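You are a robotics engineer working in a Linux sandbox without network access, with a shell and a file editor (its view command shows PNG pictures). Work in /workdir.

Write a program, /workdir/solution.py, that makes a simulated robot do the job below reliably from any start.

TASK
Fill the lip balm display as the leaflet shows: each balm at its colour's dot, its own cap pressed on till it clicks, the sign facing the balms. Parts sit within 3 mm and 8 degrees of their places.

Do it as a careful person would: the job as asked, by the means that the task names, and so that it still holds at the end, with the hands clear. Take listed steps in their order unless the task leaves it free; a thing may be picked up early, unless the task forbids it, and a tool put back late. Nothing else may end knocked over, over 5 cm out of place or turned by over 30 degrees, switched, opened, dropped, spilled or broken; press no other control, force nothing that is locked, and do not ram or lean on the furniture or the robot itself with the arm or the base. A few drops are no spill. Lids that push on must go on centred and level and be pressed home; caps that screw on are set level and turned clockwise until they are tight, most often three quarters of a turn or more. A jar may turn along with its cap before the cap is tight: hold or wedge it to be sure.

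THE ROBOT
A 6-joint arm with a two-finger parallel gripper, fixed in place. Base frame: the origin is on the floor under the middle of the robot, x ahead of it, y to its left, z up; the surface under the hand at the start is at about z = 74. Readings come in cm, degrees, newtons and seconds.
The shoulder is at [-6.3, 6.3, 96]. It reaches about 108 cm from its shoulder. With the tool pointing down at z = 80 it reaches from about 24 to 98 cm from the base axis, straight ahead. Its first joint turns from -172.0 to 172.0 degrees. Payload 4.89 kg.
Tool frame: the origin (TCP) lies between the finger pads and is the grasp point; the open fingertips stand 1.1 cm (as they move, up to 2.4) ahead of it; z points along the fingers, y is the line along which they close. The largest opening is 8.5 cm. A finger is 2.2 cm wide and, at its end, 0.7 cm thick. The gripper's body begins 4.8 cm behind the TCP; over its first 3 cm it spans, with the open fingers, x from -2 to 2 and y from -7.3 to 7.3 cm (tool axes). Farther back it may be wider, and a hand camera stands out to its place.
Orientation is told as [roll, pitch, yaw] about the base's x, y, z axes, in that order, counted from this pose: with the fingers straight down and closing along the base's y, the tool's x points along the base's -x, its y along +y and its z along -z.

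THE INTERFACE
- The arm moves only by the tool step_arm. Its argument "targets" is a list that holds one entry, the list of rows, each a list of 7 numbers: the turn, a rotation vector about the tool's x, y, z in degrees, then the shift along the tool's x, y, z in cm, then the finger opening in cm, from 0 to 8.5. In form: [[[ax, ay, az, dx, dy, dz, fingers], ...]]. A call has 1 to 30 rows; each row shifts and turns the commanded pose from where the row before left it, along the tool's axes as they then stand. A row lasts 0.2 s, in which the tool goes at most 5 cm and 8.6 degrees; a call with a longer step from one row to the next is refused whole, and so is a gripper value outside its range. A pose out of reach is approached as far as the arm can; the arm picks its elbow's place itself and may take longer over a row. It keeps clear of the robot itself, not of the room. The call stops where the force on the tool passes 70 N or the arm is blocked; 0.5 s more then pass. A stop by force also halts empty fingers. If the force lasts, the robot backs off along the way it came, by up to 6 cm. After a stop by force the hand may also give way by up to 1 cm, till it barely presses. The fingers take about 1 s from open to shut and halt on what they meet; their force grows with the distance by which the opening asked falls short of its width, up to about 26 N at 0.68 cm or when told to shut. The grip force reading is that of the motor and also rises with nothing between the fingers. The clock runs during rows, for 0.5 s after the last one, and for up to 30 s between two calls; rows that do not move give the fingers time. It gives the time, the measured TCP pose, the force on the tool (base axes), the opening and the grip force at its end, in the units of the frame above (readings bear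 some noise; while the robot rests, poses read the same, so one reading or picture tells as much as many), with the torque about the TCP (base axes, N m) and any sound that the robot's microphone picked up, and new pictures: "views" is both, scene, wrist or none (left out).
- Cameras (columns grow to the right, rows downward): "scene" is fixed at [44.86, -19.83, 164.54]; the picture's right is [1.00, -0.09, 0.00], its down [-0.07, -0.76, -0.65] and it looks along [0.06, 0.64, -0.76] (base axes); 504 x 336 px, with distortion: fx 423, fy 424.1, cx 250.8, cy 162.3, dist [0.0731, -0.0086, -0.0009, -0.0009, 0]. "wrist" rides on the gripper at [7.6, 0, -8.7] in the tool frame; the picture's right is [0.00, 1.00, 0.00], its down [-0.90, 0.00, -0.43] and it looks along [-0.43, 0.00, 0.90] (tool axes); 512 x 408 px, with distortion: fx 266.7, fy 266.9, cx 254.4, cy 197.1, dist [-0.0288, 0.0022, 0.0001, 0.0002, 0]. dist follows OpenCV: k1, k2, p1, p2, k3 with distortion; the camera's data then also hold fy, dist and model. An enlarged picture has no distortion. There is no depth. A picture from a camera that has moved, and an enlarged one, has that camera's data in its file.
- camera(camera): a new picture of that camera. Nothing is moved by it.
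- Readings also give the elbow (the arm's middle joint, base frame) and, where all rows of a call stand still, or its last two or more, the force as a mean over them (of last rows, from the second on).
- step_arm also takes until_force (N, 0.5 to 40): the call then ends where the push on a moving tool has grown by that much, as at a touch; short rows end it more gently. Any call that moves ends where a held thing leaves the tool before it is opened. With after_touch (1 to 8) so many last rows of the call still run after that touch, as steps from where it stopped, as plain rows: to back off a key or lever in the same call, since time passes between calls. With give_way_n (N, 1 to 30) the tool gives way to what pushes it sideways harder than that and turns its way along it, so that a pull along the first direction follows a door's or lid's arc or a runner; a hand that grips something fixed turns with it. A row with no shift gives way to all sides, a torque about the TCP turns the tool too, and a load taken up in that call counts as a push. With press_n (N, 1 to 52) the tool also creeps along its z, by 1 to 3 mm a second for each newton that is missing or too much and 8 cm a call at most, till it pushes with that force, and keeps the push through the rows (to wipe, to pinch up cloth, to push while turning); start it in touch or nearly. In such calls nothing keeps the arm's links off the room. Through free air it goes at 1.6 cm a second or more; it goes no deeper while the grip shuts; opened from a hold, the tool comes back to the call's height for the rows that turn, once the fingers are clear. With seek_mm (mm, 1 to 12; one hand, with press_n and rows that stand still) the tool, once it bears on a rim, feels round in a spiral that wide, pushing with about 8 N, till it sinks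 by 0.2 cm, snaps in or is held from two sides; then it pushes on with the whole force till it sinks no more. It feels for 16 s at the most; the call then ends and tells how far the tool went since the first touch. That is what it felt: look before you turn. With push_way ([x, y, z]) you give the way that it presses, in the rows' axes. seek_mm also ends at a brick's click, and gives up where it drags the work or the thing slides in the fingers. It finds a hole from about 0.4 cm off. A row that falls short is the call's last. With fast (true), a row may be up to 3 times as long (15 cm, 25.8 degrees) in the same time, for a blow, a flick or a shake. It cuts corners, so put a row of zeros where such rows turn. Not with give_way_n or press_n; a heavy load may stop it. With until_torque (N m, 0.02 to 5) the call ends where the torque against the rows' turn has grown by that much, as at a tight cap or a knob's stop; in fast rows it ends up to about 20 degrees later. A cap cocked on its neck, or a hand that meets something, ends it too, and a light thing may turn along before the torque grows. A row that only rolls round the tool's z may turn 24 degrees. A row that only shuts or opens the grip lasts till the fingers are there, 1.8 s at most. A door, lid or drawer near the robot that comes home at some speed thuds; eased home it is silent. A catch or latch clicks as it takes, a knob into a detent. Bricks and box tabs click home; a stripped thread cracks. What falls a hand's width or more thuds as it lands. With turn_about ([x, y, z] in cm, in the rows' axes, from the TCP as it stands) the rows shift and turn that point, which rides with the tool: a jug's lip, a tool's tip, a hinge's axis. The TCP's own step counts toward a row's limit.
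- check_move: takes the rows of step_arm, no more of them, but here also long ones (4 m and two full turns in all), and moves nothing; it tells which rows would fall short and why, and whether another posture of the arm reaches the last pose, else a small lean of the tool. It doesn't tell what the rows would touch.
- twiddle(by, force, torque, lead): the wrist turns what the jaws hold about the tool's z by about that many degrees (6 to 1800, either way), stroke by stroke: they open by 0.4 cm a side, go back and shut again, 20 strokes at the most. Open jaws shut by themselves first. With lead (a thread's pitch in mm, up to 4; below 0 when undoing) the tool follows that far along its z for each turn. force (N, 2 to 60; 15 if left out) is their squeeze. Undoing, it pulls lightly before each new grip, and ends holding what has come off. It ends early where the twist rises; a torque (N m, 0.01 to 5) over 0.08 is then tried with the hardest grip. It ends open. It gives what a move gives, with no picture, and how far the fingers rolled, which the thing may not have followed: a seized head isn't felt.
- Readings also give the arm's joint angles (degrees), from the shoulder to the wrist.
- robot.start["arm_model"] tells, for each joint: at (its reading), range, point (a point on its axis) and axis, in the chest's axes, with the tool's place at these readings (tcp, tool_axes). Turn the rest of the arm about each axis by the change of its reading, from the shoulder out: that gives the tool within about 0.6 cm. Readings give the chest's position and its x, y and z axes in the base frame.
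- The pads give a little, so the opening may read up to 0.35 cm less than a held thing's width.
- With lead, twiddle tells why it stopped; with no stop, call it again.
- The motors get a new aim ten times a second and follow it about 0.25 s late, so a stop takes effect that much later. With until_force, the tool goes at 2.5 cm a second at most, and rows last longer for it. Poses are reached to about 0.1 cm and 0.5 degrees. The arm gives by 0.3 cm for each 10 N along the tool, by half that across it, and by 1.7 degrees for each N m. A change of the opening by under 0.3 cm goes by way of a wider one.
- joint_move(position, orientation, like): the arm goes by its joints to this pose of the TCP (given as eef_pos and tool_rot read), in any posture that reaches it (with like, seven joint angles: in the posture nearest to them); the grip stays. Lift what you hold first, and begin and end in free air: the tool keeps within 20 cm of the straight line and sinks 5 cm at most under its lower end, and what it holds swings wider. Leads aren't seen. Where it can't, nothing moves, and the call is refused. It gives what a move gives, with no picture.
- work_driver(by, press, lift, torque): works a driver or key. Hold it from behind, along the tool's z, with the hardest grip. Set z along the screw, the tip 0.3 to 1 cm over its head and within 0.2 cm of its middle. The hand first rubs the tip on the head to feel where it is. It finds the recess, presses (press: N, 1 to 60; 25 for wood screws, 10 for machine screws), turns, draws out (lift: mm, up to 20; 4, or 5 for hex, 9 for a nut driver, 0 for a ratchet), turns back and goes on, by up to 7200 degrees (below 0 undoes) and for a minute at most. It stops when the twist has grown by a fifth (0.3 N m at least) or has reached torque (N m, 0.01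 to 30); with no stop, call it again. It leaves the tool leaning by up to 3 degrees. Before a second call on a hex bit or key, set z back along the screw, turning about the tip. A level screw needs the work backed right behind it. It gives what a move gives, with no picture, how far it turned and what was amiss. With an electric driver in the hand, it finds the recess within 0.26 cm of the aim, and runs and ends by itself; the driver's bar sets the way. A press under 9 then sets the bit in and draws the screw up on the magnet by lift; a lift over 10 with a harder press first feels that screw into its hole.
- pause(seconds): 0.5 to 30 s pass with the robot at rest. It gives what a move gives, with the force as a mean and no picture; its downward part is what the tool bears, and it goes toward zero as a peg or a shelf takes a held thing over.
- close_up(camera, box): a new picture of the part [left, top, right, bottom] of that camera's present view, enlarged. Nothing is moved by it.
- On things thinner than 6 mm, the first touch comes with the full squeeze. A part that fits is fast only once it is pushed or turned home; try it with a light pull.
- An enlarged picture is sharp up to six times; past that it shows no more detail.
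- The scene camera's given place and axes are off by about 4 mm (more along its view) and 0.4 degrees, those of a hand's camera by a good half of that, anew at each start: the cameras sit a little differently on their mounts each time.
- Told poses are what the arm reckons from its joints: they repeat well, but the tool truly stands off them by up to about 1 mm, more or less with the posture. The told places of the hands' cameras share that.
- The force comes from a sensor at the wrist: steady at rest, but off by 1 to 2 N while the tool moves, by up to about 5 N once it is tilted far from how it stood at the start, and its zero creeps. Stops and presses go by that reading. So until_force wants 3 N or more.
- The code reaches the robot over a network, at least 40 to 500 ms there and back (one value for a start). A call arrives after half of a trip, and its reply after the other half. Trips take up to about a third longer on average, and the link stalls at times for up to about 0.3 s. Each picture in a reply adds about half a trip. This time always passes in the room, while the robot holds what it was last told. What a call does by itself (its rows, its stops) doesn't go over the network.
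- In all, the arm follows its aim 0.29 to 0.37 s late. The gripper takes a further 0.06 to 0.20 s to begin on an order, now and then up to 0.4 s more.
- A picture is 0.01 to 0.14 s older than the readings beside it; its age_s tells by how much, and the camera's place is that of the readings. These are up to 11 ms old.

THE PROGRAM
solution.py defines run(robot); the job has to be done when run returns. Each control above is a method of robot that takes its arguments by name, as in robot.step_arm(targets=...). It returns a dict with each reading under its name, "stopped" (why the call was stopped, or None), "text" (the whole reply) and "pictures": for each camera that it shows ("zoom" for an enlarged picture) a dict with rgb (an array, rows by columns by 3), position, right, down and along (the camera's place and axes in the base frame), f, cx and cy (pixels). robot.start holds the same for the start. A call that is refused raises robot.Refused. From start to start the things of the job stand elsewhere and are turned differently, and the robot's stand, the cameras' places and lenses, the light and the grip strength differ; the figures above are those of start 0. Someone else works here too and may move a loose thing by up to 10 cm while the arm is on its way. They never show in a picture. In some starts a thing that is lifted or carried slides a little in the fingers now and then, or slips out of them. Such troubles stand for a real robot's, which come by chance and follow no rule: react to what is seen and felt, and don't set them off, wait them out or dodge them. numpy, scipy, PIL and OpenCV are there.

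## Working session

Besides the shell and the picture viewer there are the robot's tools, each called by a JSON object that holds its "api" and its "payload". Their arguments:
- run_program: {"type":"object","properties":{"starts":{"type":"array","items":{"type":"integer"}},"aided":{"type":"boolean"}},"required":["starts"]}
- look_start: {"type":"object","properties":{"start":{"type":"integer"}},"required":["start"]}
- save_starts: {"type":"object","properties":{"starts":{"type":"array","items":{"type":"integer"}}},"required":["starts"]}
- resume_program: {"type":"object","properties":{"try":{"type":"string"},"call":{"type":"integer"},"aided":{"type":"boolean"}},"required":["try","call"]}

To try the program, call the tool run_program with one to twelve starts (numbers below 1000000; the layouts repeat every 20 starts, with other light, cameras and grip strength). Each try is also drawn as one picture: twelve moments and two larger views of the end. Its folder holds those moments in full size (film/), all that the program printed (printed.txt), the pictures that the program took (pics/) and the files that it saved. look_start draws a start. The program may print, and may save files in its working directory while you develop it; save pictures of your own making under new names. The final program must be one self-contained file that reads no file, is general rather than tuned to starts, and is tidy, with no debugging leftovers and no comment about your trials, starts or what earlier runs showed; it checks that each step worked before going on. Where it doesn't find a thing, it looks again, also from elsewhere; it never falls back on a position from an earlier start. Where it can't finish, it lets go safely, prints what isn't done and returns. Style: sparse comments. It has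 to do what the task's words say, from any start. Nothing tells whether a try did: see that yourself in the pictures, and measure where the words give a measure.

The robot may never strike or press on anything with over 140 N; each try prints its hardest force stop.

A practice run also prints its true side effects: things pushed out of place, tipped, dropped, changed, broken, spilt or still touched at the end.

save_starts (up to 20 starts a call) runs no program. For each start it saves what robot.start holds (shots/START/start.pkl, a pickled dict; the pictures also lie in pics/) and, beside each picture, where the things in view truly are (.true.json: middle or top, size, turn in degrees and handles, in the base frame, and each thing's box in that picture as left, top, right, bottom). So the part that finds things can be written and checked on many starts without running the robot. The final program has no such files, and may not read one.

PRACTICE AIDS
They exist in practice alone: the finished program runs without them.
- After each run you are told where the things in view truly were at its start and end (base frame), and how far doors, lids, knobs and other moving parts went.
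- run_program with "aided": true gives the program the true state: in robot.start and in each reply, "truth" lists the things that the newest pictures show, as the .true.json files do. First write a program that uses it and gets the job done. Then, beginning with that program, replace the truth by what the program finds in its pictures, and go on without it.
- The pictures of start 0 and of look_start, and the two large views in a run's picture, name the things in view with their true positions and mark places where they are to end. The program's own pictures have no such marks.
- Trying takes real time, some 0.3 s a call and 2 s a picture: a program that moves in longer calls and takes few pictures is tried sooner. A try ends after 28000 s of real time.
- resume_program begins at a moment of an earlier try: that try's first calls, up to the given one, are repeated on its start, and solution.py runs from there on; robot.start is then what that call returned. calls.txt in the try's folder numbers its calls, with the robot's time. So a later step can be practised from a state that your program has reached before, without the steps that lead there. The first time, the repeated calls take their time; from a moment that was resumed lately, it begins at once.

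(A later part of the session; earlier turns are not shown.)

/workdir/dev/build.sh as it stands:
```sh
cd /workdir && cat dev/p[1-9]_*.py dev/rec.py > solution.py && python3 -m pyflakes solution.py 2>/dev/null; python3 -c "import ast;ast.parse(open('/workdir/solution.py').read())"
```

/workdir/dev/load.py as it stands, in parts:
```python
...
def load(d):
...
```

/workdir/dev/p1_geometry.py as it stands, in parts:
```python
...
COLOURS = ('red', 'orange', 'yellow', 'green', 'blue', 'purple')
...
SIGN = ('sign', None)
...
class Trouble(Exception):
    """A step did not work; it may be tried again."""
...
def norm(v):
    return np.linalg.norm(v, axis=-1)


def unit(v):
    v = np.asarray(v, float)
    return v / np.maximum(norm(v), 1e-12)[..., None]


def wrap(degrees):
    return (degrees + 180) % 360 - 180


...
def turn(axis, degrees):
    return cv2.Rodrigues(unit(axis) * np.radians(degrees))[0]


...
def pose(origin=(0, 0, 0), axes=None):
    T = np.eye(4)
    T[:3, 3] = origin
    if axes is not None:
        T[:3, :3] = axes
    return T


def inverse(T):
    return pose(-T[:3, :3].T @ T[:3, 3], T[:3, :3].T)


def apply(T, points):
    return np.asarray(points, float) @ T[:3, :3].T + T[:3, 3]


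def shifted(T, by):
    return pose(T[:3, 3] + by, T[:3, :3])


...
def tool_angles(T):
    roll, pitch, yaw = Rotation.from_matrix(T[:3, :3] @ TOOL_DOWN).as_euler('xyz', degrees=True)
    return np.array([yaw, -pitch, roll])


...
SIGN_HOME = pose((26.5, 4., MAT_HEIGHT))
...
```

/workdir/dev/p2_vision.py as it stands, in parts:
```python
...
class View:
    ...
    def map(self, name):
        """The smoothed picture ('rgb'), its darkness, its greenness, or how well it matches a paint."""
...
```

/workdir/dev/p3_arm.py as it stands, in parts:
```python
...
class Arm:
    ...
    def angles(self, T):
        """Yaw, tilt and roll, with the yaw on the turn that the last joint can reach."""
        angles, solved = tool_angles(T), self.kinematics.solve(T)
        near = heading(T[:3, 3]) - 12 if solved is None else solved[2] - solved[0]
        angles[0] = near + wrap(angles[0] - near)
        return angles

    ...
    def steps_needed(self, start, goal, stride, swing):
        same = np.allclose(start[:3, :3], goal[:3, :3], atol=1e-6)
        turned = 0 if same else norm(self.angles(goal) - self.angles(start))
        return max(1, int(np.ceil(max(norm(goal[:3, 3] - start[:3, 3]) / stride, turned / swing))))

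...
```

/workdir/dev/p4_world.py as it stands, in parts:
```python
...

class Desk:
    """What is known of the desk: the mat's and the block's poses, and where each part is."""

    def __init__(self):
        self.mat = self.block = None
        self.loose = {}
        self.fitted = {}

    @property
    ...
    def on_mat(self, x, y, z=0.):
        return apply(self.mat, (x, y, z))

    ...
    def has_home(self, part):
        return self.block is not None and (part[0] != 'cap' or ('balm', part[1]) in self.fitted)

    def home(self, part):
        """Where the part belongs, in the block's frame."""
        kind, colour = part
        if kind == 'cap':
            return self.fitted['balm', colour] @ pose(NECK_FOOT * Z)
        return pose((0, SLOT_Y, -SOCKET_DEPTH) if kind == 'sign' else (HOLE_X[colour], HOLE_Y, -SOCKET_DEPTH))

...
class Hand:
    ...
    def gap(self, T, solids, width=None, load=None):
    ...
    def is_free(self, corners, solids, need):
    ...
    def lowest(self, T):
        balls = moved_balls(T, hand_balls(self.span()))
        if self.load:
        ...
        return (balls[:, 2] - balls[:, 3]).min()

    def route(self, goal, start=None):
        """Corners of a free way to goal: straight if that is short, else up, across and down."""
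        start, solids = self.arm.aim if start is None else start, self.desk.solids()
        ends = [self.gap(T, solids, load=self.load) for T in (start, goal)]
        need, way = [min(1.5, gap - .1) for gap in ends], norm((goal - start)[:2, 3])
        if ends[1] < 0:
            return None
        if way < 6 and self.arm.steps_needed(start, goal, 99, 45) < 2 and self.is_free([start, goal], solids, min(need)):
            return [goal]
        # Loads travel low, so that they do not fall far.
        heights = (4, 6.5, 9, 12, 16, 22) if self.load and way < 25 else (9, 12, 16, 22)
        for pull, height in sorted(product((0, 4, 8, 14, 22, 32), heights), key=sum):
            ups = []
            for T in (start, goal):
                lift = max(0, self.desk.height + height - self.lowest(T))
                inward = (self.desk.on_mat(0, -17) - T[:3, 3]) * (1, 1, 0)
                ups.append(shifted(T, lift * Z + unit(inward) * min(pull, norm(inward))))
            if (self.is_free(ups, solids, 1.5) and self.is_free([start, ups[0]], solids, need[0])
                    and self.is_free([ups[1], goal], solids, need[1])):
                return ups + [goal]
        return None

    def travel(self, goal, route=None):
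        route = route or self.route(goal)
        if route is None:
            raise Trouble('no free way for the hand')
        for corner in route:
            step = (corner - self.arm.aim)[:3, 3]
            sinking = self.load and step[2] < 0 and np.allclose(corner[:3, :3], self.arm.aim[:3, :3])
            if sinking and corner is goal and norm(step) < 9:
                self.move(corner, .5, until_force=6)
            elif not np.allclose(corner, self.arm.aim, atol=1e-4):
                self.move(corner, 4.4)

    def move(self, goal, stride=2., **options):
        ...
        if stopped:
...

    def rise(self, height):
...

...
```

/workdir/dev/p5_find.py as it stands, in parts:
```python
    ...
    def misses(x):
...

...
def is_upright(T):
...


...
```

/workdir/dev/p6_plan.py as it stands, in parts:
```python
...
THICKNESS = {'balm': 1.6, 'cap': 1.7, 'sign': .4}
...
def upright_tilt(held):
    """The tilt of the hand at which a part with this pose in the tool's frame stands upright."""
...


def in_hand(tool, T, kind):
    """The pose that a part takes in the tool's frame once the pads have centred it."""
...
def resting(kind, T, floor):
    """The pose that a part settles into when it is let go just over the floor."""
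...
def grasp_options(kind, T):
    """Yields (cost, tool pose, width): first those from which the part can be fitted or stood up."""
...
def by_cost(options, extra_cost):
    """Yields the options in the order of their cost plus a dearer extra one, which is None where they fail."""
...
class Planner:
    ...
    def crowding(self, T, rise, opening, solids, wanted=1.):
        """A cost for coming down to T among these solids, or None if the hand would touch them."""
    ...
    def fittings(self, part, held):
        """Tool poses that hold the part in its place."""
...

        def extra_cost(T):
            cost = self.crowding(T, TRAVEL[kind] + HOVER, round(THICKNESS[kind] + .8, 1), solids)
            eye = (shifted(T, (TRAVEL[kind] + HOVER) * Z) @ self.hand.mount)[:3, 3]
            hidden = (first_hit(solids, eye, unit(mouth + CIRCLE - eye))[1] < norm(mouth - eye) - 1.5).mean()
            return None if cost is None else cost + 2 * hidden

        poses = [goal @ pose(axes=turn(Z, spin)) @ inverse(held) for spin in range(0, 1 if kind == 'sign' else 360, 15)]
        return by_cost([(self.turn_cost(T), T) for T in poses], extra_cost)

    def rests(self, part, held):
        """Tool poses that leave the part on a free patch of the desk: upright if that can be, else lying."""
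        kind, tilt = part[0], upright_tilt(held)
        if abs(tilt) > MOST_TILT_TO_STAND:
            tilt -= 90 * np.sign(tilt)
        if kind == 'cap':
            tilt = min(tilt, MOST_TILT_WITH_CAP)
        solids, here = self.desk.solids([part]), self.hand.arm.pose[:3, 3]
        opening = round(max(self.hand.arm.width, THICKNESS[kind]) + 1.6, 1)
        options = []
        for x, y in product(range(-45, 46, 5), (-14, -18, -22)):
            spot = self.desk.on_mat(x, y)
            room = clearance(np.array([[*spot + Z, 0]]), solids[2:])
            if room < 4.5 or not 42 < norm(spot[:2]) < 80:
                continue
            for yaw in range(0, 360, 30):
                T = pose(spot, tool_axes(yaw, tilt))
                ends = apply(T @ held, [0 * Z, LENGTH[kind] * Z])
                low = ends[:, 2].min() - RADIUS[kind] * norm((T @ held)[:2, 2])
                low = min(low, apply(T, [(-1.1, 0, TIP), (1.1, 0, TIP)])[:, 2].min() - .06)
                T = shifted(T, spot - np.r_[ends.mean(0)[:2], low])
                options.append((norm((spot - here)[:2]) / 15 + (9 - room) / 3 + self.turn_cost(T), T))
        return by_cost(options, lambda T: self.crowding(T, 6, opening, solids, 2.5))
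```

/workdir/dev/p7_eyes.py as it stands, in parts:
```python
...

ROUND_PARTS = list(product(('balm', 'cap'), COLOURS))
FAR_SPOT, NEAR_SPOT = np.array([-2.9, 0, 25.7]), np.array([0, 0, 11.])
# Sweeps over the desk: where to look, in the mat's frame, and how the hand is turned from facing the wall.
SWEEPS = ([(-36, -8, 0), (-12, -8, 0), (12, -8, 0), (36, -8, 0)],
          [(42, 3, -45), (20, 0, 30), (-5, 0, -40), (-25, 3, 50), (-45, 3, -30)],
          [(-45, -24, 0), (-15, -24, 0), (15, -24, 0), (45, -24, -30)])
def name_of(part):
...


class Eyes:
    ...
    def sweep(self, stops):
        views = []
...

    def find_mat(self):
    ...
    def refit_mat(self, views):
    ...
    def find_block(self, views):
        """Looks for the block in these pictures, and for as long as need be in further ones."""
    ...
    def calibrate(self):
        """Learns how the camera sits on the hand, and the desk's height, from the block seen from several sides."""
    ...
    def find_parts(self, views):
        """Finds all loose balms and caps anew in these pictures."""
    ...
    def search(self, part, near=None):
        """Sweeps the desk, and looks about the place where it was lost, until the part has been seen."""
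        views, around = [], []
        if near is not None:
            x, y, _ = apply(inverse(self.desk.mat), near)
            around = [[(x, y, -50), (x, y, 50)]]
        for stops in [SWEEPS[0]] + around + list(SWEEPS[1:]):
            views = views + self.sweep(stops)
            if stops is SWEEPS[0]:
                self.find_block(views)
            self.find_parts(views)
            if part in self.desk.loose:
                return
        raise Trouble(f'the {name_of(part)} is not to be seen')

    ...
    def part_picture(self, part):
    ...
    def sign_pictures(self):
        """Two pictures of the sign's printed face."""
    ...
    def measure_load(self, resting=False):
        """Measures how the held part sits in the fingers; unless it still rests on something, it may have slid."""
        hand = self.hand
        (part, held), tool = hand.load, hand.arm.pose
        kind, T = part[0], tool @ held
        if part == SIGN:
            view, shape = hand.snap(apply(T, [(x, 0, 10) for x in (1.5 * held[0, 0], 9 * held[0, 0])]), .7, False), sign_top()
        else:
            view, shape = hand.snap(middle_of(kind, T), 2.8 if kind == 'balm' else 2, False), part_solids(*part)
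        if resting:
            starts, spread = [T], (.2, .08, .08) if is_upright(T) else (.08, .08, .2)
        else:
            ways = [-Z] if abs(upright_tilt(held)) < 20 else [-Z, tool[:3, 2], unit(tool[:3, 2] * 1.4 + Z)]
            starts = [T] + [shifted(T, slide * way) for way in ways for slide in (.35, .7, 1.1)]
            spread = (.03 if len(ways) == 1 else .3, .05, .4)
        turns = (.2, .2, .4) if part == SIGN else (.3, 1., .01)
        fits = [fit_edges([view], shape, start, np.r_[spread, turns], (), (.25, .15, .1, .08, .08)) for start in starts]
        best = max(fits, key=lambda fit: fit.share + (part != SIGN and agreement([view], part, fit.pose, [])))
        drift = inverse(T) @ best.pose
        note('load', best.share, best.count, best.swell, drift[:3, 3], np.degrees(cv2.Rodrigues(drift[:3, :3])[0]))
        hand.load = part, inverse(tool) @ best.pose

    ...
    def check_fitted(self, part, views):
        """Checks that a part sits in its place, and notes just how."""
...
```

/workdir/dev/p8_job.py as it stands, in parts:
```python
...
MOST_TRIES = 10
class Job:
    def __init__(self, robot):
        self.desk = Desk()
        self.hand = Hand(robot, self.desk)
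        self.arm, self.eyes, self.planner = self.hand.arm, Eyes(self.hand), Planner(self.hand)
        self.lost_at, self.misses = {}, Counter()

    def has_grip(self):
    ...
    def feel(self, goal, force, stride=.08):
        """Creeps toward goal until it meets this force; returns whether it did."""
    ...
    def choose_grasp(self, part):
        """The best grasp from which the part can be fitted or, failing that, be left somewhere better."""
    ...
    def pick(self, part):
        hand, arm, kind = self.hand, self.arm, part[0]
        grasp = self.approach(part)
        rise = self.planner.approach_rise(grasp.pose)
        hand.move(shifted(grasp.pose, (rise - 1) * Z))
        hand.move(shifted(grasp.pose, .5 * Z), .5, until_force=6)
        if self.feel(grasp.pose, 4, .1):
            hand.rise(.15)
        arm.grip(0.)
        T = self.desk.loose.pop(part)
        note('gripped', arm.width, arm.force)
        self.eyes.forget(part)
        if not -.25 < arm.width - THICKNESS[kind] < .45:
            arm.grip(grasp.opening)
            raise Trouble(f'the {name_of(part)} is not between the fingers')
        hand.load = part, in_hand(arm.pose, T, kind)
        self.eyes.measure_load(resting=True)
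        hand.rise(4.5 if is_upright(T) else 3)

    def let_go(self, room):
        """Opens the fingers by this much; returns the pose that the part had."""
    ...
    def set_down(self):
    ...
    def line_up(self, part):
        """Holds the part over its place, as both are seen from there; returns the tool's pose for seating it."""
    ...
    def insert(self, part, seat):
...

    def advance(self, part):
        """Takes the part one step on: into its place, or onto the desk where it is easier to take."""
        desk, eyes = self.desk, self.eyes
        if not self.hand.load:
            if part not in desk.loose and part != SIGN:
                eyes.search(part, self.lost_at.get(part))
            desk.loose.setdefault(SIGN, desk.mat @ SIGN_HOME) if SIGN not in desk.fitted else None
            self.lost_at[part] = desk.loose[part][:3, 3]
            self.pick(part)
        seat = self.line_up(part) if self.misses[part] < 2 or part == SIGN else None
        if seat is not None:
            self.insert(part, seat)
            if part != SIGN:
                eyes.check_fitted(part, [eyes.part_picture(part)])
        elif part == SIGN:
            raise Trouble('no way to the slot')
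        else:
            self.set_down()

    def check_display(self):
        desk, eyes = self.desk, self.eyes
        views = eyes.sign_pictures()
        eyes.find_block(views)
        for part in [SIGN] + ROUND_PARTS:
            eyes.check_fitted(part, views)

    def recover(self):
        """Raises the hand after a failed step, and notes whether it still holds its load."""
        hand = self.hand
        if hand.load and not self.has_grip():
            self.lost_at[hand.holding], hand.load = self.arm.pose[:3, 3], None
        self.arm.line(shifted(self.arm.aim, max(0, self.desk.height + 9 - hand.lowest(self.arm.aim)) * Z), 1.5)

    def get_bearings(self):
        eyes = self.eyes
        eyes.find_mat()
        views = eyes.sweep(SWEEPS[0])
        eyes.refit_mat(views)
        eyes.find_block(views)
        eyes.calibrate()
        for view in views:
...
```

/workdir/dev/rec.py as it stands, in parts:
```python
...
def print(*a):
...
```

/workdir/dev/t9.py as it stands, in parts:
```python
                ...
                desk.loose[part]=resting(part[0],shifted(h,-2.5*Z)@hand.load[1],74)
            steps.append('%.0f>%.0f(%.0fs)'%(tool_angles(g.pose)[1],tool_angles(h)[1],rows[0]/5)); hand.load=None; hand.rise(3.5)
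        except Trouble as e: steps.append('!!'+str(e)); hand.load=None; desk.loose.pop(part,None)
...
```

```bash
cd /workdir && cat > dev/t10.py <<'EOF'
exec(open('/workdir/dev/load.py').read())
def note(*a): pass
class R: pass
np.set_printoptions(precision=2,suppress=True)
for st in map(int,sys.argv[1:]):
    TR={t['name']:t for t in json.load(open(glob.glob(f'shots/{st}/pics/000_scene*.true.json')[0]))['things']}
    r=R(); r.start=pickle.load(open(f'shots/{st}/start.pkl','rb'))
    job=Job(r); desk,hand,pl,arm=job.desk,job.hand,job.planner,job.arm; arm.reading=dict(arm.reading)
    def line(goal,stride=4,**o):
        arm.aim=goal; y,t,ro=tool_angles(goal); arm.reading.update(eef_pos=goal[:3,3],tool_rot=[ro,-t,y])
    def width(w): arm.opening=w; arm.reading['width']=w
    arm.line=line
    desk.mat=pose([*(np.array(TR['header sign']['centre'][:2])-[21.55,-15.9]),74],turn(Z,-45))
    b=TR['marble display block']; desk.block=pose(np.array(b['centre'])+1.5*Z,turn(Z,b['yaw'])); desk.loose[SIGN]=desk.mat@SIGN_HOME
    for p in ROUND_PARTS: desk.fitted[p]=desk.home(p)
    part=SIGN
    width(3.2); g=job.choose_grasp(part); width(g.opening); line(g.pose)
    T=desk.loose.pop(part); hand.load=part,in_hand(g.pose,T,part[0]); width(THICKNESS[part[0]]); hand.rise(4.5)
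    print(st,'block',apply(inverse(desk.mat),desk.block[:3,3]),wrap(b['yaw']+45),'grasp',arm.angles(arm.aim))
    solids=desk.solids()
    for P in pl.fittings(*hand.load):
        goal=shifted(P,3*Z); start=arm.aim
        ends=[hand.gap(T,solids,load=hand.load) for T in (start,goal)]; print(' ends',ends,arm.angles(goal))
        need=[min(1.5,g-.1) for g in ends]
        for pull,height in sorted(product((0, 4, 8, 14, 22, 32), (9,12,16,22)), key=sum):
            ups=[]
            for T in (start,goal):
                lift = max(0, desk.height + height - hand.lowest(T))
                inward = (desk.on_mat(0, -17) - T[:3, 3]) * (1, 1, 0)
                ups.append(shifted(T, lift * Z + unit(inward) * min(pull, norm(inward))))
            print('   ',pull,height,int(hand.is_free(ups,solids,1.5)),int(hand.is_free([start,ups[0]],solids,need[0])),int(hand.is_free([ups[1],goal],solids,need[1])),end=';')
        print()
EOF
python3 dev/t10.py 3 9 11 14 16 19
```

```text
3 block [ 8.87 -8.52  3.6 ] 79.0 grasp [-45.  -0.   0.]
 ends [np.float64(1.3500000000000028), np.float64(1.1500000000000057)] [34. -0.  0.]
    0 9 0 1 1;    0 12 0 0 1;    4 9 0 1 1;    0 16 0 0 0;    4 12 0 0 1;    8 9 0 0 1;    4 16 0 0 1;    8 12 0 0 1;    0 22 0 0 0;    14 9 0 0 1;    8 16 0 0 1;    4 22 0 0 1;    14 12 0 0 1;    8 22 0 0 1;    14 16 0 0 1;    22 9 0 0 1;    22 12 1 0 1;    14 22 0 0 1;    22 16 0 0 1;    32 9 0 0 1;    22 22 0 0 1;    32 12 1 0 1;    32 16 1 0 1;    32 22 1 0 1;
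9 block [ -3.85 -11.63   3.5 ] 82.0 grasp [-45.  -0.   0.]
 ends [np.float64(1.3500000000000028), np.float64(1.1500000000000057)] [37. -0.  0.]
    0 9 0 1 1;    0 12 0 0 1;    4 9 0 1 0;    0 16 0 0 1;    4 12 0 0 0;    8 9 1 1 0;    4 16 0 0 1;    8 12 0 0 0;    0 22 0 0 1;    14 9 1 1 0;    8 16 0 0 0;    4 22 0 0 1;    14 12 0 0 0;    8 22 0 0 1;    14 16 0 0 0;    22 9 0 1 0;    22 12 1 1 0;    14 22 0 0 0;    22 16 0 0 0;    32 9 0 0 0;    22 22 0 0 0;    32 12 1 1 0;    32 16 1 1 0;    32 22 1 0 0;
11 block [ -6.68 -12.48   3.5 ] 35.0 grasp [-45.  -0.   0.]
 ends [np.float64(1.3500000000000028), np.float64(1.1500000000000057)] [-10.  -0.   0.]
    0 9 0 1 1;    0 12 0 0 1;    4 9 0 1 0;    0 16 0 0 1;    4 12 0 0 0;    8 9 0 1 0;    4 16 0 0 1;    8 12 0 0 0;    0 22 0 0 1;    14 9 0 1 0;    8 16 0 0 0;    4 22 0 0 1;    14 12 0 0 0;    8 22 0 0 0;    14 16 0 0 0;    22 9 0 0 0;    22 12 1 1 0;    14 22 0 0 0;    22 16 0 0 0;    32 9 0 0 0;    22 22 0 0 0;    32 12 1 0 0;    32 16 1 1 0;    32 22 1 0 0;
14 block [-4.35 -8.31  3.6 ] 96.0 grasp [-45.  -0.   0.]
 ends [np.float64(1.3500000000000028), np.float64(1.1500000000000057)] [51. -0.  0.]
    0 9 0 1 1;    0 12 0 0 1;    4 9 0 1 0;    0 16 0 0 1;    4 12 0 0 1;    8 9 0 1 0;    4 16 0 0 1;    8 12 0 0 0;    0 22 0 0 1;    14 9 1 1 0;    8 16 0 0 1;    4 22 0 0 1;    14 12 0 0 0;    8 22 0 0 1;    14 16 0 0 0;    22 9 0 1 0;    22 12 1 1 0;    14 22 0 0 1;    22 16 0 0 0;    32 9 0 0 0;    22 22 0 0 1;    32 12 1 1 0;    32 16 1 1 0;    32 22 1 0 1;
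16 block [ -5.34 -11.     3.5 ] 98.0 grasp [-45.  -0.   0.]
 ends [np.float64(1.3500000000000028), np.float64(1.1500000000000052)] [53. -0.  0.]
    0 9 0 1 1;    0 12 0 0 1;    4 9 0 1 0;    0 16 0 0 1;    4 12 0 0 1;    8 9 0 1 0;    4 16 0 0 1;    8 12 0 0 0;    0 22 0 0 1;    14 9 1 1 0;    8 16 0 0 0;    4 22 0 0 1;    14 12 0 0 0;    8 22 0 0 1;    14 16 0 0 0;    22 9 0 1 0;    22 12 1 1 0;    14 22 0 0 0;    22 16 0 0 0;    32 9 0 0 0;    22 22 0 0 0;    32 12 1 1 0;    32 16 1 1 0;    32 22 1 0 0;
19 block [-10.57  -7.18   3.6 ] 69.0 grasp [-45.  -0.   0.]
 ends [np.float64(1.3500000000000028), np.float64(1.1500000000000057)] [24. -0.  0.]
    0 9 0 1 1;    0 12 0 0 1;    4 9 0 1 0;    0 16 0 0 1;    4 12 0 0 0;    8 9 1 1 0;    4 16 0 0 1;    8 12 0 0 0;    0 22 0 0 1;    14 9 1 1 0;    8 16 0 0 0;    4 22 0 0 1;    14 12 0 0 0;    8 22 0 0 0;    14 16 0 0 0;    22 9 1 1 0;    22 12 1 1 0;    14 22 0 0 0;    22 16 0 0 0;    32 9 1 1 0;    22 22 0 0 0;    32 12 1 1 0;    32 16 1 1 0;    32 22 1 0 0;
```

```bash
cd /workdir && python3 - <<'EOF'
p='dev/p4_world.py'; s=open(p).read()
a=s.index("    def route(self, goal"); b=s.index("    def travel(self, goal")
s=s[:a]+'''    def over(self, T, height, pull=0):
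        """T raised till all that the hand carries is this high, and drawn toward the desk's open front."""
        inward = (self.desk.on_mat(0, -17) - T[:3, 3]) * (1, 1, 0)
        return shifted(T, max(0, self.desk.height + height - self.lowest(T)) * Z + unit(inward) * min(pull, norm(inward)))

    def route(self, goal):
        """Corners of a free way to goal: straight if that is short, else up, across and down."""
        ends, solids = (self.arm.aim, goal), self.desk.solids()
        gaps = [self.gap(T, solids, load=self.load) for T in ends]
        needs, way = [min(1.5, gap - .1) for gap in gaps], norm((goal - ends[0])[:2, 3])
        if gaps[1] < 0:
            return None
        if way < 6 and self.arm.steps_needed(*ends, 99, 45) < 2 and self.is_free(ends, solids, min(needs)):
            return [goal]

        @lru_cache(None)
        def climb(end, height, pull):
            T, top = ends[end], self.over(ends[end], height, pull)
            ways = [[T, top]] + [[T, self.over(T, min(height, 8.5)), top]] * (pull > 0)
            return next((corners for corners in ways if self.is_free(corners, solids, needs[end])), None)

        # Loads travel low, so that they do not fall far.
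        heights = (4, 6.5, 9, 12, 16, 22) if self.load and way < 25 else (9, 12, 16, 22)
        for height, *pulls in sorted(product(heights, PULLS, PULLS), key=lambda c: c[0] + sum(c)):
            up = climb(0, height, pulls[0])
            down = up and climb(1, height, pulls[1])
            if down and self.is_free([up[-1], down[-1]], solids, 1.5):
                return up[1:] + down[::-1]
        return None

'''+s[b:]
s=s.replace('''class Desk:''','''PULLS = (0, 6, 13, 22, 32)


class Desk:''',1).replace("it\n\n\nPULLS","it\n\nPULLS")
open(p,'w').write(s)
p='dev/p8_job.py'; s=open(p).read()
s=s.replace("self.arm.line(shifted(self.arm.aim, max(0, self.desk.height + 9 - hand.lowest(self.arm.aim)) * Z), 1.5)","self.arm.line(hand.over(self.arm.aim, 9), 1.5)")
open(p,'w').write(s)
EOF
sh dev/build.sh; (python3 dev/t9.py 3 9 11 &  python3 dev/t9.py 14 16 19 2; wait)
```

```text
14 0 ob:45>-45(6s),-0>-0(6s)  s:-0>-0(9s) views 2 7.0s
3 0 gb:-45>45(6s),-0>-0(6s) oc:-30>45(5s),-0>-0(5s) bc:-0>-0(4s),-45>45(6s),-0>-0(5s)  s:!!no way views 2 11.8s
14 1 ob:30>-60(6s),-0>-0(6s)  s:-0>-0(9s) views 2 7.5s
16 0 gb:35>-55(6s),-0>-0(5s) gc:-35>45(5s),-0>-0(6s)  s:-0>-0(9s) views 2 7.5s
3 1 gb:45>-45(6s),-0>-0(6s) oc:45>-45(6s),-0>-0(5s) bc:40>-50(6s),-0>-0(5s)  s:!!no way views 2 10.8s
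16 1 gb:-45>45(6s),-0>-0(4s) gc:45>-45(6s),-0>-0(6s)  s:-0>-0(9s) views 2 7.3s
9 0 rb:-45>45(6s),-0>-0(6s) rc:45>-45(6s),-0>-0(5s)  s:-0>-0(9s) views 2 8.8s
19 0  s:-0>-0(8s) views 2 5.7s
9 1 rb:-45>45(6s),-0>-0(7s) rc:-35>45(5s),-0>-0(5s)  s:-0>-0(9s) views 2 6.6s
2 0 gc:-0>-0(6s),45>-45(6s),-0>-0(6s)  s:-0>-0(6s) views 2 10.1s
11 0 rb:-0>-0(4s),-45>45(6s),-0>-0(6s) gb:-45>45(6s),-0>-0(7s) yc:45>-45(6s),-0>-0(4s)  s:-0>-0(8s) views 2 7.9s
11 1 rb:-45>45(6s),-0>-0(6s) gb:30>-60(6s),-0>-0(7s) yc:-35>45(5s),-0>-0(4s)  s:-0>-0(8s) views 2 5.1s
2 1 gc:-0>-0(6s),-0>-0(1s),-0>-0(1s),-0>-0(1s),-0>-0(1s)  s:-0>-0(6s) views 2 11.3s
```

```bash
cd /workdir && python3 - <<'EOF'
p='dev/p4_world.py'; s=open(p).read()
a=s.index("    def over(self"); b=s.index("    def route(self, goal")
s=s[:a]+'''    def over(self, T, height):
        """T raised till all that the hand carries is this high over the desk."""
        return shifted(T, max(0, self.desk.height + height - self.lowest(T)) * Z)

'''+s[b:]
s=s.replace('''            T, top = ends[end], self.over(ends[end], height, pull)
            ways = [[T, top]] + [[T, self.over(T, min(height, 8.5)), top]] * (pull > 0)
            return next((corners for corners in ways if self.is_free(corners, solids, needs[end])), None)
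''','''            """Corners from one end up to this height, drawn out from under the shelves by pull."""
            T = ends[end]
            for share, first in product((0, 1), (0, min(height, 8.5))) if pull else [(0, 0)]:
                front = self.desk.on_mat(share * apply(inverse(self.desk.mat), T[:3, 3])[0], -20) - T[:3, 3]
                top = shifted(self.over(T, height), unit(front * (1, 1, 0)) * min(pull, norm(front[:2])))
                corners = [T, self.over(T, first), top]
                if self.is_free(corners, solids, needs[end]):
                    return corners
            return None
''')
s=s.replace('''            if sinking and corner is goal and norm(step) < 9:
                self.move(corner, .5, until_force=6)
            elif not np.allclose(corner, self.arm.aim, atol=1e-4):
                self.move(corner, 4.4)
''','''            if np.allclose(corner, self.arm.aim, atol=1e-4):
                continue
            if sinking and np.allclose(corner, goal) and norm(step) < 9:
                self.move(corner, .5, until_force=6)
            else:
                self.move(corner, 4.4)
''')
s=s.replace("shifted(T, max(0, self.desk.height + height - self.lowest(T)) * Z)","shifted(T, max(0, self.desk.height + height - self.lowest(T)) * Z)")
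open(p,'w').write(s)
EOF
sh dev/build.sh; cat > /tmp/dbg.py <<'EOF'
import re
s=open('/workdir/dev/t9.py').read()
s=s.replace("steps.append('%.0f>","print(n,'at',apply(inverse(desk.mat),T[:3,3]).round(1),T[:3,2].round(2),tool_angles(g.pose).round(),upright_tilt(hand.load[1]),tool_angles(h).round()) if n=='gc' else 0; steps.append('%.0f>")
exec(s)
EOF
(python3 dev/t9.py 3 &  python3 /tmp/dbg.py 2; wait)
```

```text
gc at [43.   1.1  0.9] [-0.69  0.72  0.  ] [134.  -0.   0.] 90.0 [120.  -0.   0.]
gc at [ 41.  -14.3   0.8] [-0.5   0.87  0.  ] [-60.  45.  -0.] -45.00000000000001 [-120.  -45.    0.]
gc at [ 40. -14.   0.] [0. 0. 1.] [15. -0.  0.] 0.0 [21. -0.  0.]
2 0 gc:-0>-0(6s),45>-45(6s),-0>-0(6s)  s:-0>-0(6s) views 2 9.4s
3 0 gb:-45>45(6s),-0>-0(6s) oc:-30>45(5s),-0>-0(5s) bc:-0>-0(4s),-45>45(6s),-0>-0(5s)  s:-0>-0(8s) views 2 14.7s
gc at [41.   1.1  0.9] [ 0.69 -0.72  0.  ] [134.  -0.   0.] -90.0 [120.  -0.   0.]
gc at [ 39.  -13.7   0.8] [ 0.5  -0.87  0.  ] [-60.  -0.   0.] 90.0 [-60.  -0.   0.]
gc at [ 39.  -13.7   0.8] [ 0.5  -0.87  0.  ] [-60.  -0.   0.] 90.0 [-60.  -0.   0.]
gc at [ 39.  -13.7   0.8] [ 0.5  -0.87  0.  ] [-60.  -0.   0.] 90.0 [-60.  -0.   0.]
gc at [ 39.  -13.7   0.8] [ 0.5  -0.87  0.  ] [-60.  -0.   0.] 90.0 [-60.  -0.   0.]
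2 1 gc:-0>-0(6s),-0>-0(1s),-0>-0(1s),-0>-0(1s),-0>-0(1s)  s:-0>-0(6s) views 2 6.8s
3 1 gb:45>-45(6s),-0>-0(6s) oc:45>-45(6s),-0>-0(5s) bc:40>-50(6s),-0>-0(5s)  s:-0>-0(8s) views 2 10.7s
```

```bash
cd /workdir && python3 - <<'EOF'
p='dev/p6_plan.py'; s=open(p).read()
s=s.replace('''        return by_cost(options, lambda T: self.crowding(T, 6, opening, solids, 2.5))
''','''
        def extra_cost(T):
            next_grasps = (G for cost, G, _ in grasp_options(kind, resting(kind, T @ held, self.desk.height)) if cost < .5)
            if any(self.crowding(G, 6, 3.3, solids) == 0 for G in next_grasps):
                return self.crowding(T, 6, opening, solids, 2.5)
            return None

        return by_cost(options, extra_cost)
''')
open(p,'w').write(s)
EOF
sh dev/build.sh; (python3 dev/t9.py 0 3 5 6 7 8 9 11 &  python3 dev/t9.py 2 14 16 17 18 1 4 10; wait) | sort -n
```

```text
0 0 rb:-45>45(6s),-0>-0(7s) oc:45>-45(6s),-0>-0(5s)  s:-0>-0(9s) views 2 7.8s
0 1 rb:15>15(4s),-45>45(6s),-0>-0(7s) oc:-35>45(5s),-0>-0(5s)  s:-0>-0(9s) views 2 10.4s
1 0  s:-0>-0(12s) views 2 5.3s
2 0 gc:-0>-0(6s),45>-45(6s),-0>-0(6s)  s:-0>-0(6s) views 2 8.9s
2 1 gc:-0>-0(6s),-45>45(6s),-0>-0(5s)  s:-0>-0(6s) views 2 6.8s
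3 0 gb:-45>45(6s),-0>-0(6s) oc:-30>45(5s),-0>-0(5s) bc:-0>-0(4s),-45>45(6s),-0>-0(5s)  s:-0>-0(8s) views 2 9.1s
3 1 gb:45>-45(6s),-0>-0(6s) oc:45>-45(6s),-0>-0(5s) bc:40>-50(6s),-0>-0(5s)  s:-0>-0(8s) views 2 10.1s
4 0  s:-0>-0(6s) views 2 4.4s
5 0 rc:-35>45(5s),-0>-0(5s) oc:45>-45(6s),-0>-0(6s)  s:-0>-0(7s) views 2 5.6s
5 1 rc:45>-45(6s),-0>-0(5s) oc:-35>45(5s),-0>-0(6s)  s:-0>-0(7s) views 2 8.8s
6 0 ob:-45>45(6s),-0>-0(7s)  s:-0>-0(11s) views 2 9.3s
6 1 ob:-45>45(6s),-0>-0(7s)  s:-0>-0(11s) views 2 9.3s
7 0 yc:45>-45(6s),-0>-0(5s)  s:-0>-0(9s) views 2 9.7s
7 1 yc:-35>45(5s),-0>-0(5s)  s:-0>-0(9s) views 2 9.3s
8 0 pb:45>-45(6s),-0>-0(6s)  s:-0>-0(6s) views 2 7.9s
8 1 pb:-45>45(6s),-0>-0(6s)  s:-0>-0(6s) views 2 7.3s
9 0 rb:-45>45(6s),-0>-0(6s) rc:45>-45(6s),-0>-0(4s)  s:-0>-0(8s) views 2 8.4s
9 1 rb:-45>45(6s),-0>-0(7s) rc:-35>45(5s),-0>-0(4s)  s:-0>-0(8s) views 2 8.3s
10 0  s:-0>-0(6s) views 2 5.3s
11 0 rb:-0>-0(4s),-45>45(6s),-0>-0(6s) gb:-45>45(6s),-0>-0(7s) yc:45>-45(6s),-0>-0(4s)  s:-0>-0(8s) views 2 9.7s
11 1 rb:-45>45(6s),-0>-0(6s) gb:30>-60(6s),-0>-0(7s) yc:-35>45(5s),-0>-0(4s)  s:-0>-0(8s) views 2 7.9s
14 0 ob:45>-45(6s),-0>-0(6s)  s:-0>-0(9s) views 2 7.1s
14 1 ob:30>-60(6s),-0>-0(6s)  s:-0>-0(9s) views 2 12.6s
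16 0 gb:35>-55(6s),-0>-0(5s) gc:-35>45(5s),-0>-0(6s)  s:-0>-0(9s) views 2 5.6s
16 1 gb:-45>45(6s),-0>-0(4s) gc:45>-45(6s),-0>-0(6s)  s:-0>-0(9s) views 2 6.0s
17 0 ob:-45>45(6s),-0>-0(8s) pb:45>-45(6s),-0>-0(4s) pc:45>-45(6s),-0>-0(5s)  s:-0>-0(12s) views 2 9.9s
17 1 ob:-35>55(6s),-0>-0(8s) pb:-45>45(6s),-0>-0(4s) pc:-35>45(5s),-0>-0(5s)  s:-0>-0(12s) views 2 7.8s
18 0 gb:45>-45(6s),-0>-0(6s) pb:-45>45(6s),-0>-0(8s) pc:-35>45(5s),-0>-0(3s)  s:-0>-0(6s) views 2 7.8s
18 1 gb:-45>45(6s),-0>-0(3s) pb:45>-45(6s),-0>-0(8s) pc:45>-45(6s),-0>-0(4s)  s:-0>-0(6s) views 2 7.9s
```

```bash
cd /workdir && ls runs | tail -8; ls runs/008* | head -30; ls runs/008_*4*/pics | head -20; cat dev/load.py dev/show.py dev/slides.py
```

```text
007_start16
007_start17
007_start2
007_start5
007_start9
008_start0
008_start11
008_start4
runs/008_start0:
calls.txt
film
film.png
log.pkl
notes.txt
pics
printed.txt
solution.py

runs/008_start11:
calls.txt
film
film.png
log.pkl
notes.txt
pics
printed.txt
solution.py

runs/008_start4:
calls.txt
film
film.png
log.pkl
notes.txt
pics
printed.txt
solution.py
000_scene.json
000_scene.png
000_wrist.json
000_wrist.png
003_wrist.json
003_wrist.png
005_wrist.json
005_wrist.png
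008_wrist.json
008_wrist.png
010_wrist.json
010_wrist.png
016_zoom.json
016_zoom.png
018_zoom.json
018_zoom.png
021_zoom.json
021_zoom.png
023_zoom.json
023_zoom.png
import pickle,glob,json,time,os,sys
for _f in sorted(glob.glob('/workdir/dev/p[1-9]_*.py')): exec(compile(open(_f).read(),_f,'exec'))
def load(d):
    log,extra=pickle.load(open(f'{d}/log.pkl','rb'))
    fs=[f for f in sorted(glob.glob(f'{d}/pics/*.png'),key=lambda f:int(os.path.basename(f).split('_')[0])) if not os.path.basename(f).startswith('000')]
    k=0
    for i,(n,kw,r,dt) in enumerate(log):
        for c,p in sorted(r['pictures'].items()):
            if i==0:
                st=int(d.split('start')[-1]); f=f'/workdir/shots/{st}/pics/000_{c}.png'
                if not os.path.exists(f): f=f'{d}/pics/000_{c}.png'
            else: f=fs[k]; k+=1
            p['rgb']=cv2.imread(f)[...,::-1].copy(); p['file']=f
    return log,extra
def toolpose(log,i):
    while 'eef_pos' not in log[i][2]: i-=1
    r=log[i][2]; a=r['tool_rot']; return pose(r['eef_pos'],tool_axes(a[2],-a[1],a[0])),r['width']
def view_at(log,i,err=None):
    T,w=toolpose(log,i); return View(list(log[i][2]['pictures'].values())[0],err,placed(T,hand_solids(w)))
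def truth(log):
    return {t['name']:t for t in log[0][2]['truth']}
def draw(v,solids,others=(),k=1,col=(0,255,255)):
    im=cv2.resize(v.rgb,None,fx=k,fy=k,interpolation=cv2.INTER_CUBIC)
    for paint,pts,n in visible_edges(v,solids,others):
        for q in (v.project(pts)+.5)*k-.5: cv2.circle(im,(int(round(q[0])),int(round(q[1]))),1 if k>1 else 0,col,-1) if k>1 else cv2.rectangle(im,(int(round(q[0])),int(round(q[1]))),(int(round(q[0]))+1,int(round(q[1]))),col,-1)
    return im
def sheet(ims,cols,out='/workdir/pics/a.png',size=None):
    size=size or (max(i.shape[1] for i in ims),max(i.shape[0] for i in ims))
    ims=[cv2.resize(i,size,interpolation=cv2.INTER_AREA) for i in ims]; ims+=[np.zeros_like(ims[0])]*(-len(ims)%cols)
    cv2.imwrite(out,np.vstack([np.hstack(ims[i:i+cols]) for i in range(0,len(ims),cols)])[...,::-1])
exec(open('/workdir/dev/load.py').read())
# show.py run cols idx...
log,ex=load('runs/'+sys.argv[1]); ims=[]
for i in map(int,sys.argv[3:]):
    while not log[i][2]['pictures']: i+=1
    im=list(log[i][2]['pictures'].values())[0]['rgb'].copy(); cv2.putText(im,str(i),(5,20),0,.7,(0,255,255),2); ims.append(im)
sheet(ims,int(sys.argv[2]),size=(512,408))
exec(open('/workdir/dev/load.py').read())
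# true pose of the held thing in the tool frame, at each picture
for d in sys.argv[1:]:
    log,ex=pickle.load(open(f'runs/{d}/log.pkl','rb')); print(d); last=None; line=''
    for i,(n,kw,r,dt) in enumerate(log):
        if 'held thing' in str(r.get('stopped')): 
            T,w=toolpose(log,i); line+=' DROP@%d z%.0f'%(i,T[2,3])
        if not r.get('truth') or not r['pictures']: continue
        T,w=toolpose(log,i)
        if w>2.1 or w<.2: 
            if last is not None: print(line)
            last=None; line=''; continue
        c=[(norm(middle:=apply(inverse(T),t['centre'])),t,middle) for t in r['truth'] if ('sign' in t['name'])==(w<1) and 'block' not in t['name']]
        if not c: continue
        _,t,m=min(c,key=lambda c:c[0])
        s=' %d:(%.1f %.1f %.1f t%d/%.0f)'%(i,*m,t['tilt'],angle(T[:3,2],-Z))
        if last is None: line=t['name'][:14]+s; last=m
        elif norm(m-last)>.17: line+=s+"*"; last=m
    print(line)
```

```bash
cd /workdir && python3 dev/show.py 008_start4 2 3 5 8 10
```

```text
(no output)
```

View /workdir/pics/a.png

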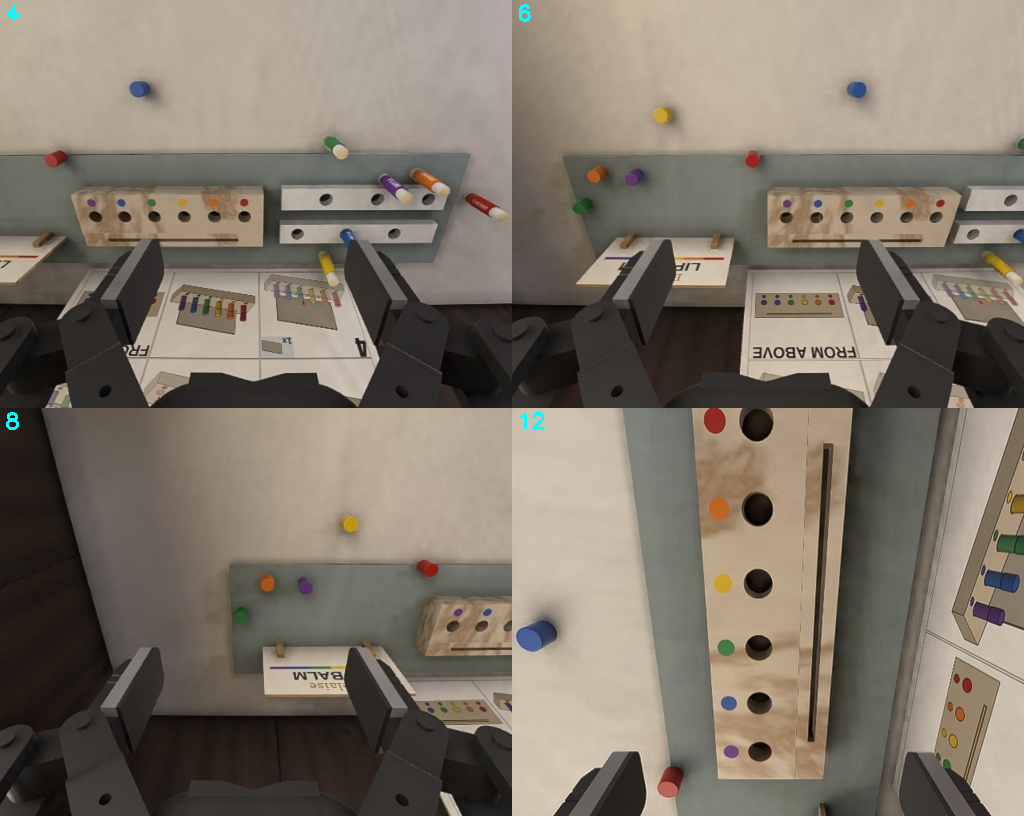

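```bash
cd /workdir && python3 - <<'EOF'
p='dev/p8_job.py'; s=open(p).read()
a=s.index("    def advance(self, part)")
s=s[:a]+'''    def advance(self, part):
        """Takes the part one step on: into its place, or onto the desk where it is easier to take."""
        desk, eyes = self.desk, self.eyes
        if not self.hand.load:
            if part not in desk.loose:
                eyes.search(part, self.lost_at.get(part))
            self.lost_at[part] = desk.loose[part][:3, 3]
            self.pick(part)
        seat = self.line_up(part) if self.misses[part] < 2 or part == SIGN else None
        if seat is not None:
            self.insert(part, seat)
            if part != SIGN:
                eyes.check_fitted(part, [eyes.part_picture(part)])
        elif part == SIGN:
            raise Trouble('no way to the slot')
        else:
            self.set_down()

    def check_display(self):
        views = self.eyes.sign_pictures()
        self.eyes.find_block(views)
        for part in list(self.desk.fitted):
            self.eyes.check_fitted(part, views)

    def put_back(self):
        """Returns the load to where it was taken from."""
        self.hand.travel(shifted(self.taken_at, 5 * Z))
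        self.feel(self.taken_at, 5, .3)
        part = self.hand.holding
        self.desk.loose[part] = self.let_go(1.6)
        self.hand.rise(6)

    def recover(self):
        """Raises the hand, and notes whether it still holds its load."""
        hand = self.hand
        if hand.load and not self.has_grip():
            self.lost_at[hand.holding], hand.load = self.arm.pose[:3, 3], None
        if self.desk.mat is not None:
            self.arm.line(hand.over(self.arm.aim, 9), 1.5)

    def attempt(self, step, *arguments):
        try:
            step(*arguments)
            return True
        except (Trouble, self.arm.robot.Refused) as trouble:
            print(f'setback: {trouble}')
            self.recover()
            return False

    def get_bearings(self):
        eyes = self.eyes
        eyes.find_mat()
        views = eyes.sweep(SWEEPS[0])
        eyes.refit_mat(views)
        eyes.find_block(views)
        eyes.calibrate()
        for view in views:
            view.pose = view.told @ self.hand.mount_error
        eyes.refit_mat(views)
        eyes.find_parts(views)

    def next_part(self, tries):
        """Balms come first, then caps, then the sign; of each kind, those that stand and have given no trouble."""
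        desk = self.desk
        left = [part for part in PARTS if part not in desk.fitted and desk.has_home(part) and tries[part] < MOST_TRIES]
        due = [part for part in left if part[0] == left[0][0]]
        return min(due, default=None, key=lambda p: (tries[p] // 3, p in desk.loose and not is_upright(desk.loose[p])))

    def work(self):
        """Returns whether the display was seen to be as the desk's notes have it."""
        if not any(self.attempt(self.get_bearings) for _ in range(3)):
            return False
        tries = Counter()
        while tries[None] < 5:
            part = self.hand.holding or self.next_part(tries)
            tries[part] += 1
            if part is None:
                if self.attempt(self.check_display):
                    return True
            elif tries[part] <= MOST_TRIES:
                self.attempt(self.advance, part)
            elif not self.attempt(self.put_back) and tries[part] > MOST_TRIES + 2:
                self.lower_and_let_go()
        return False

    def lower_and_let_go(self):
        self.arm.line(shifted(self.arm.aim, (self.desk.height - self.hand.lowest(self.arm.aim)) * Z), .4, until_force=5)
        if self.hand.load:
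            self.let_go(1.6)
        self.recover()


def run(robot):
    job = Job(robot)
    checked = job.work()
    job.recover()
    left = [name_of(part) for part in PARTS if part not in job.desk.fitted]
    if left:
        print('not in place: ' + ', '.join(left))
    print('the display is filled' if checked and not left else 'the job is not done, or could not be checked')
'''
s=s.replace("self.lost_at, self.misses = {}, Counter()","self.lost_at, self.misses, self.taken_at = {}, Counter(), None")
s=s.replace("        hand.load = part, in_hand(arm.pose, T, kind)\n","        hand.load, self.taken_at = (part, in_hand(arm.pose, T, kind)), arm.aim\n")
open(p,'w').write(s)
p='dev/p7_eyes.py'; s=open(p).read()
s=s.replace("ROUND_PARTS = list(product(('balm', 'cap'), COLOURS))\n","ROUND_PARTS = list(product(('balm', 'cap'), COLOURS))\nPARTS = ROUND_PARTS + [SIGN]\n")
s=s.replace('''        views, around = [], []
        if near is not None:''','''        if part == SIGN:
            self.desk.loose[SIGN] = self.desk.mat @ SIGN_HOME
            return
        views, around = [], []
        if near is not None:''')
open(p,'w').write(s)
EOF
sh dev/build.sh; python3 -c "import solution"
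```

```text
(no output)
```

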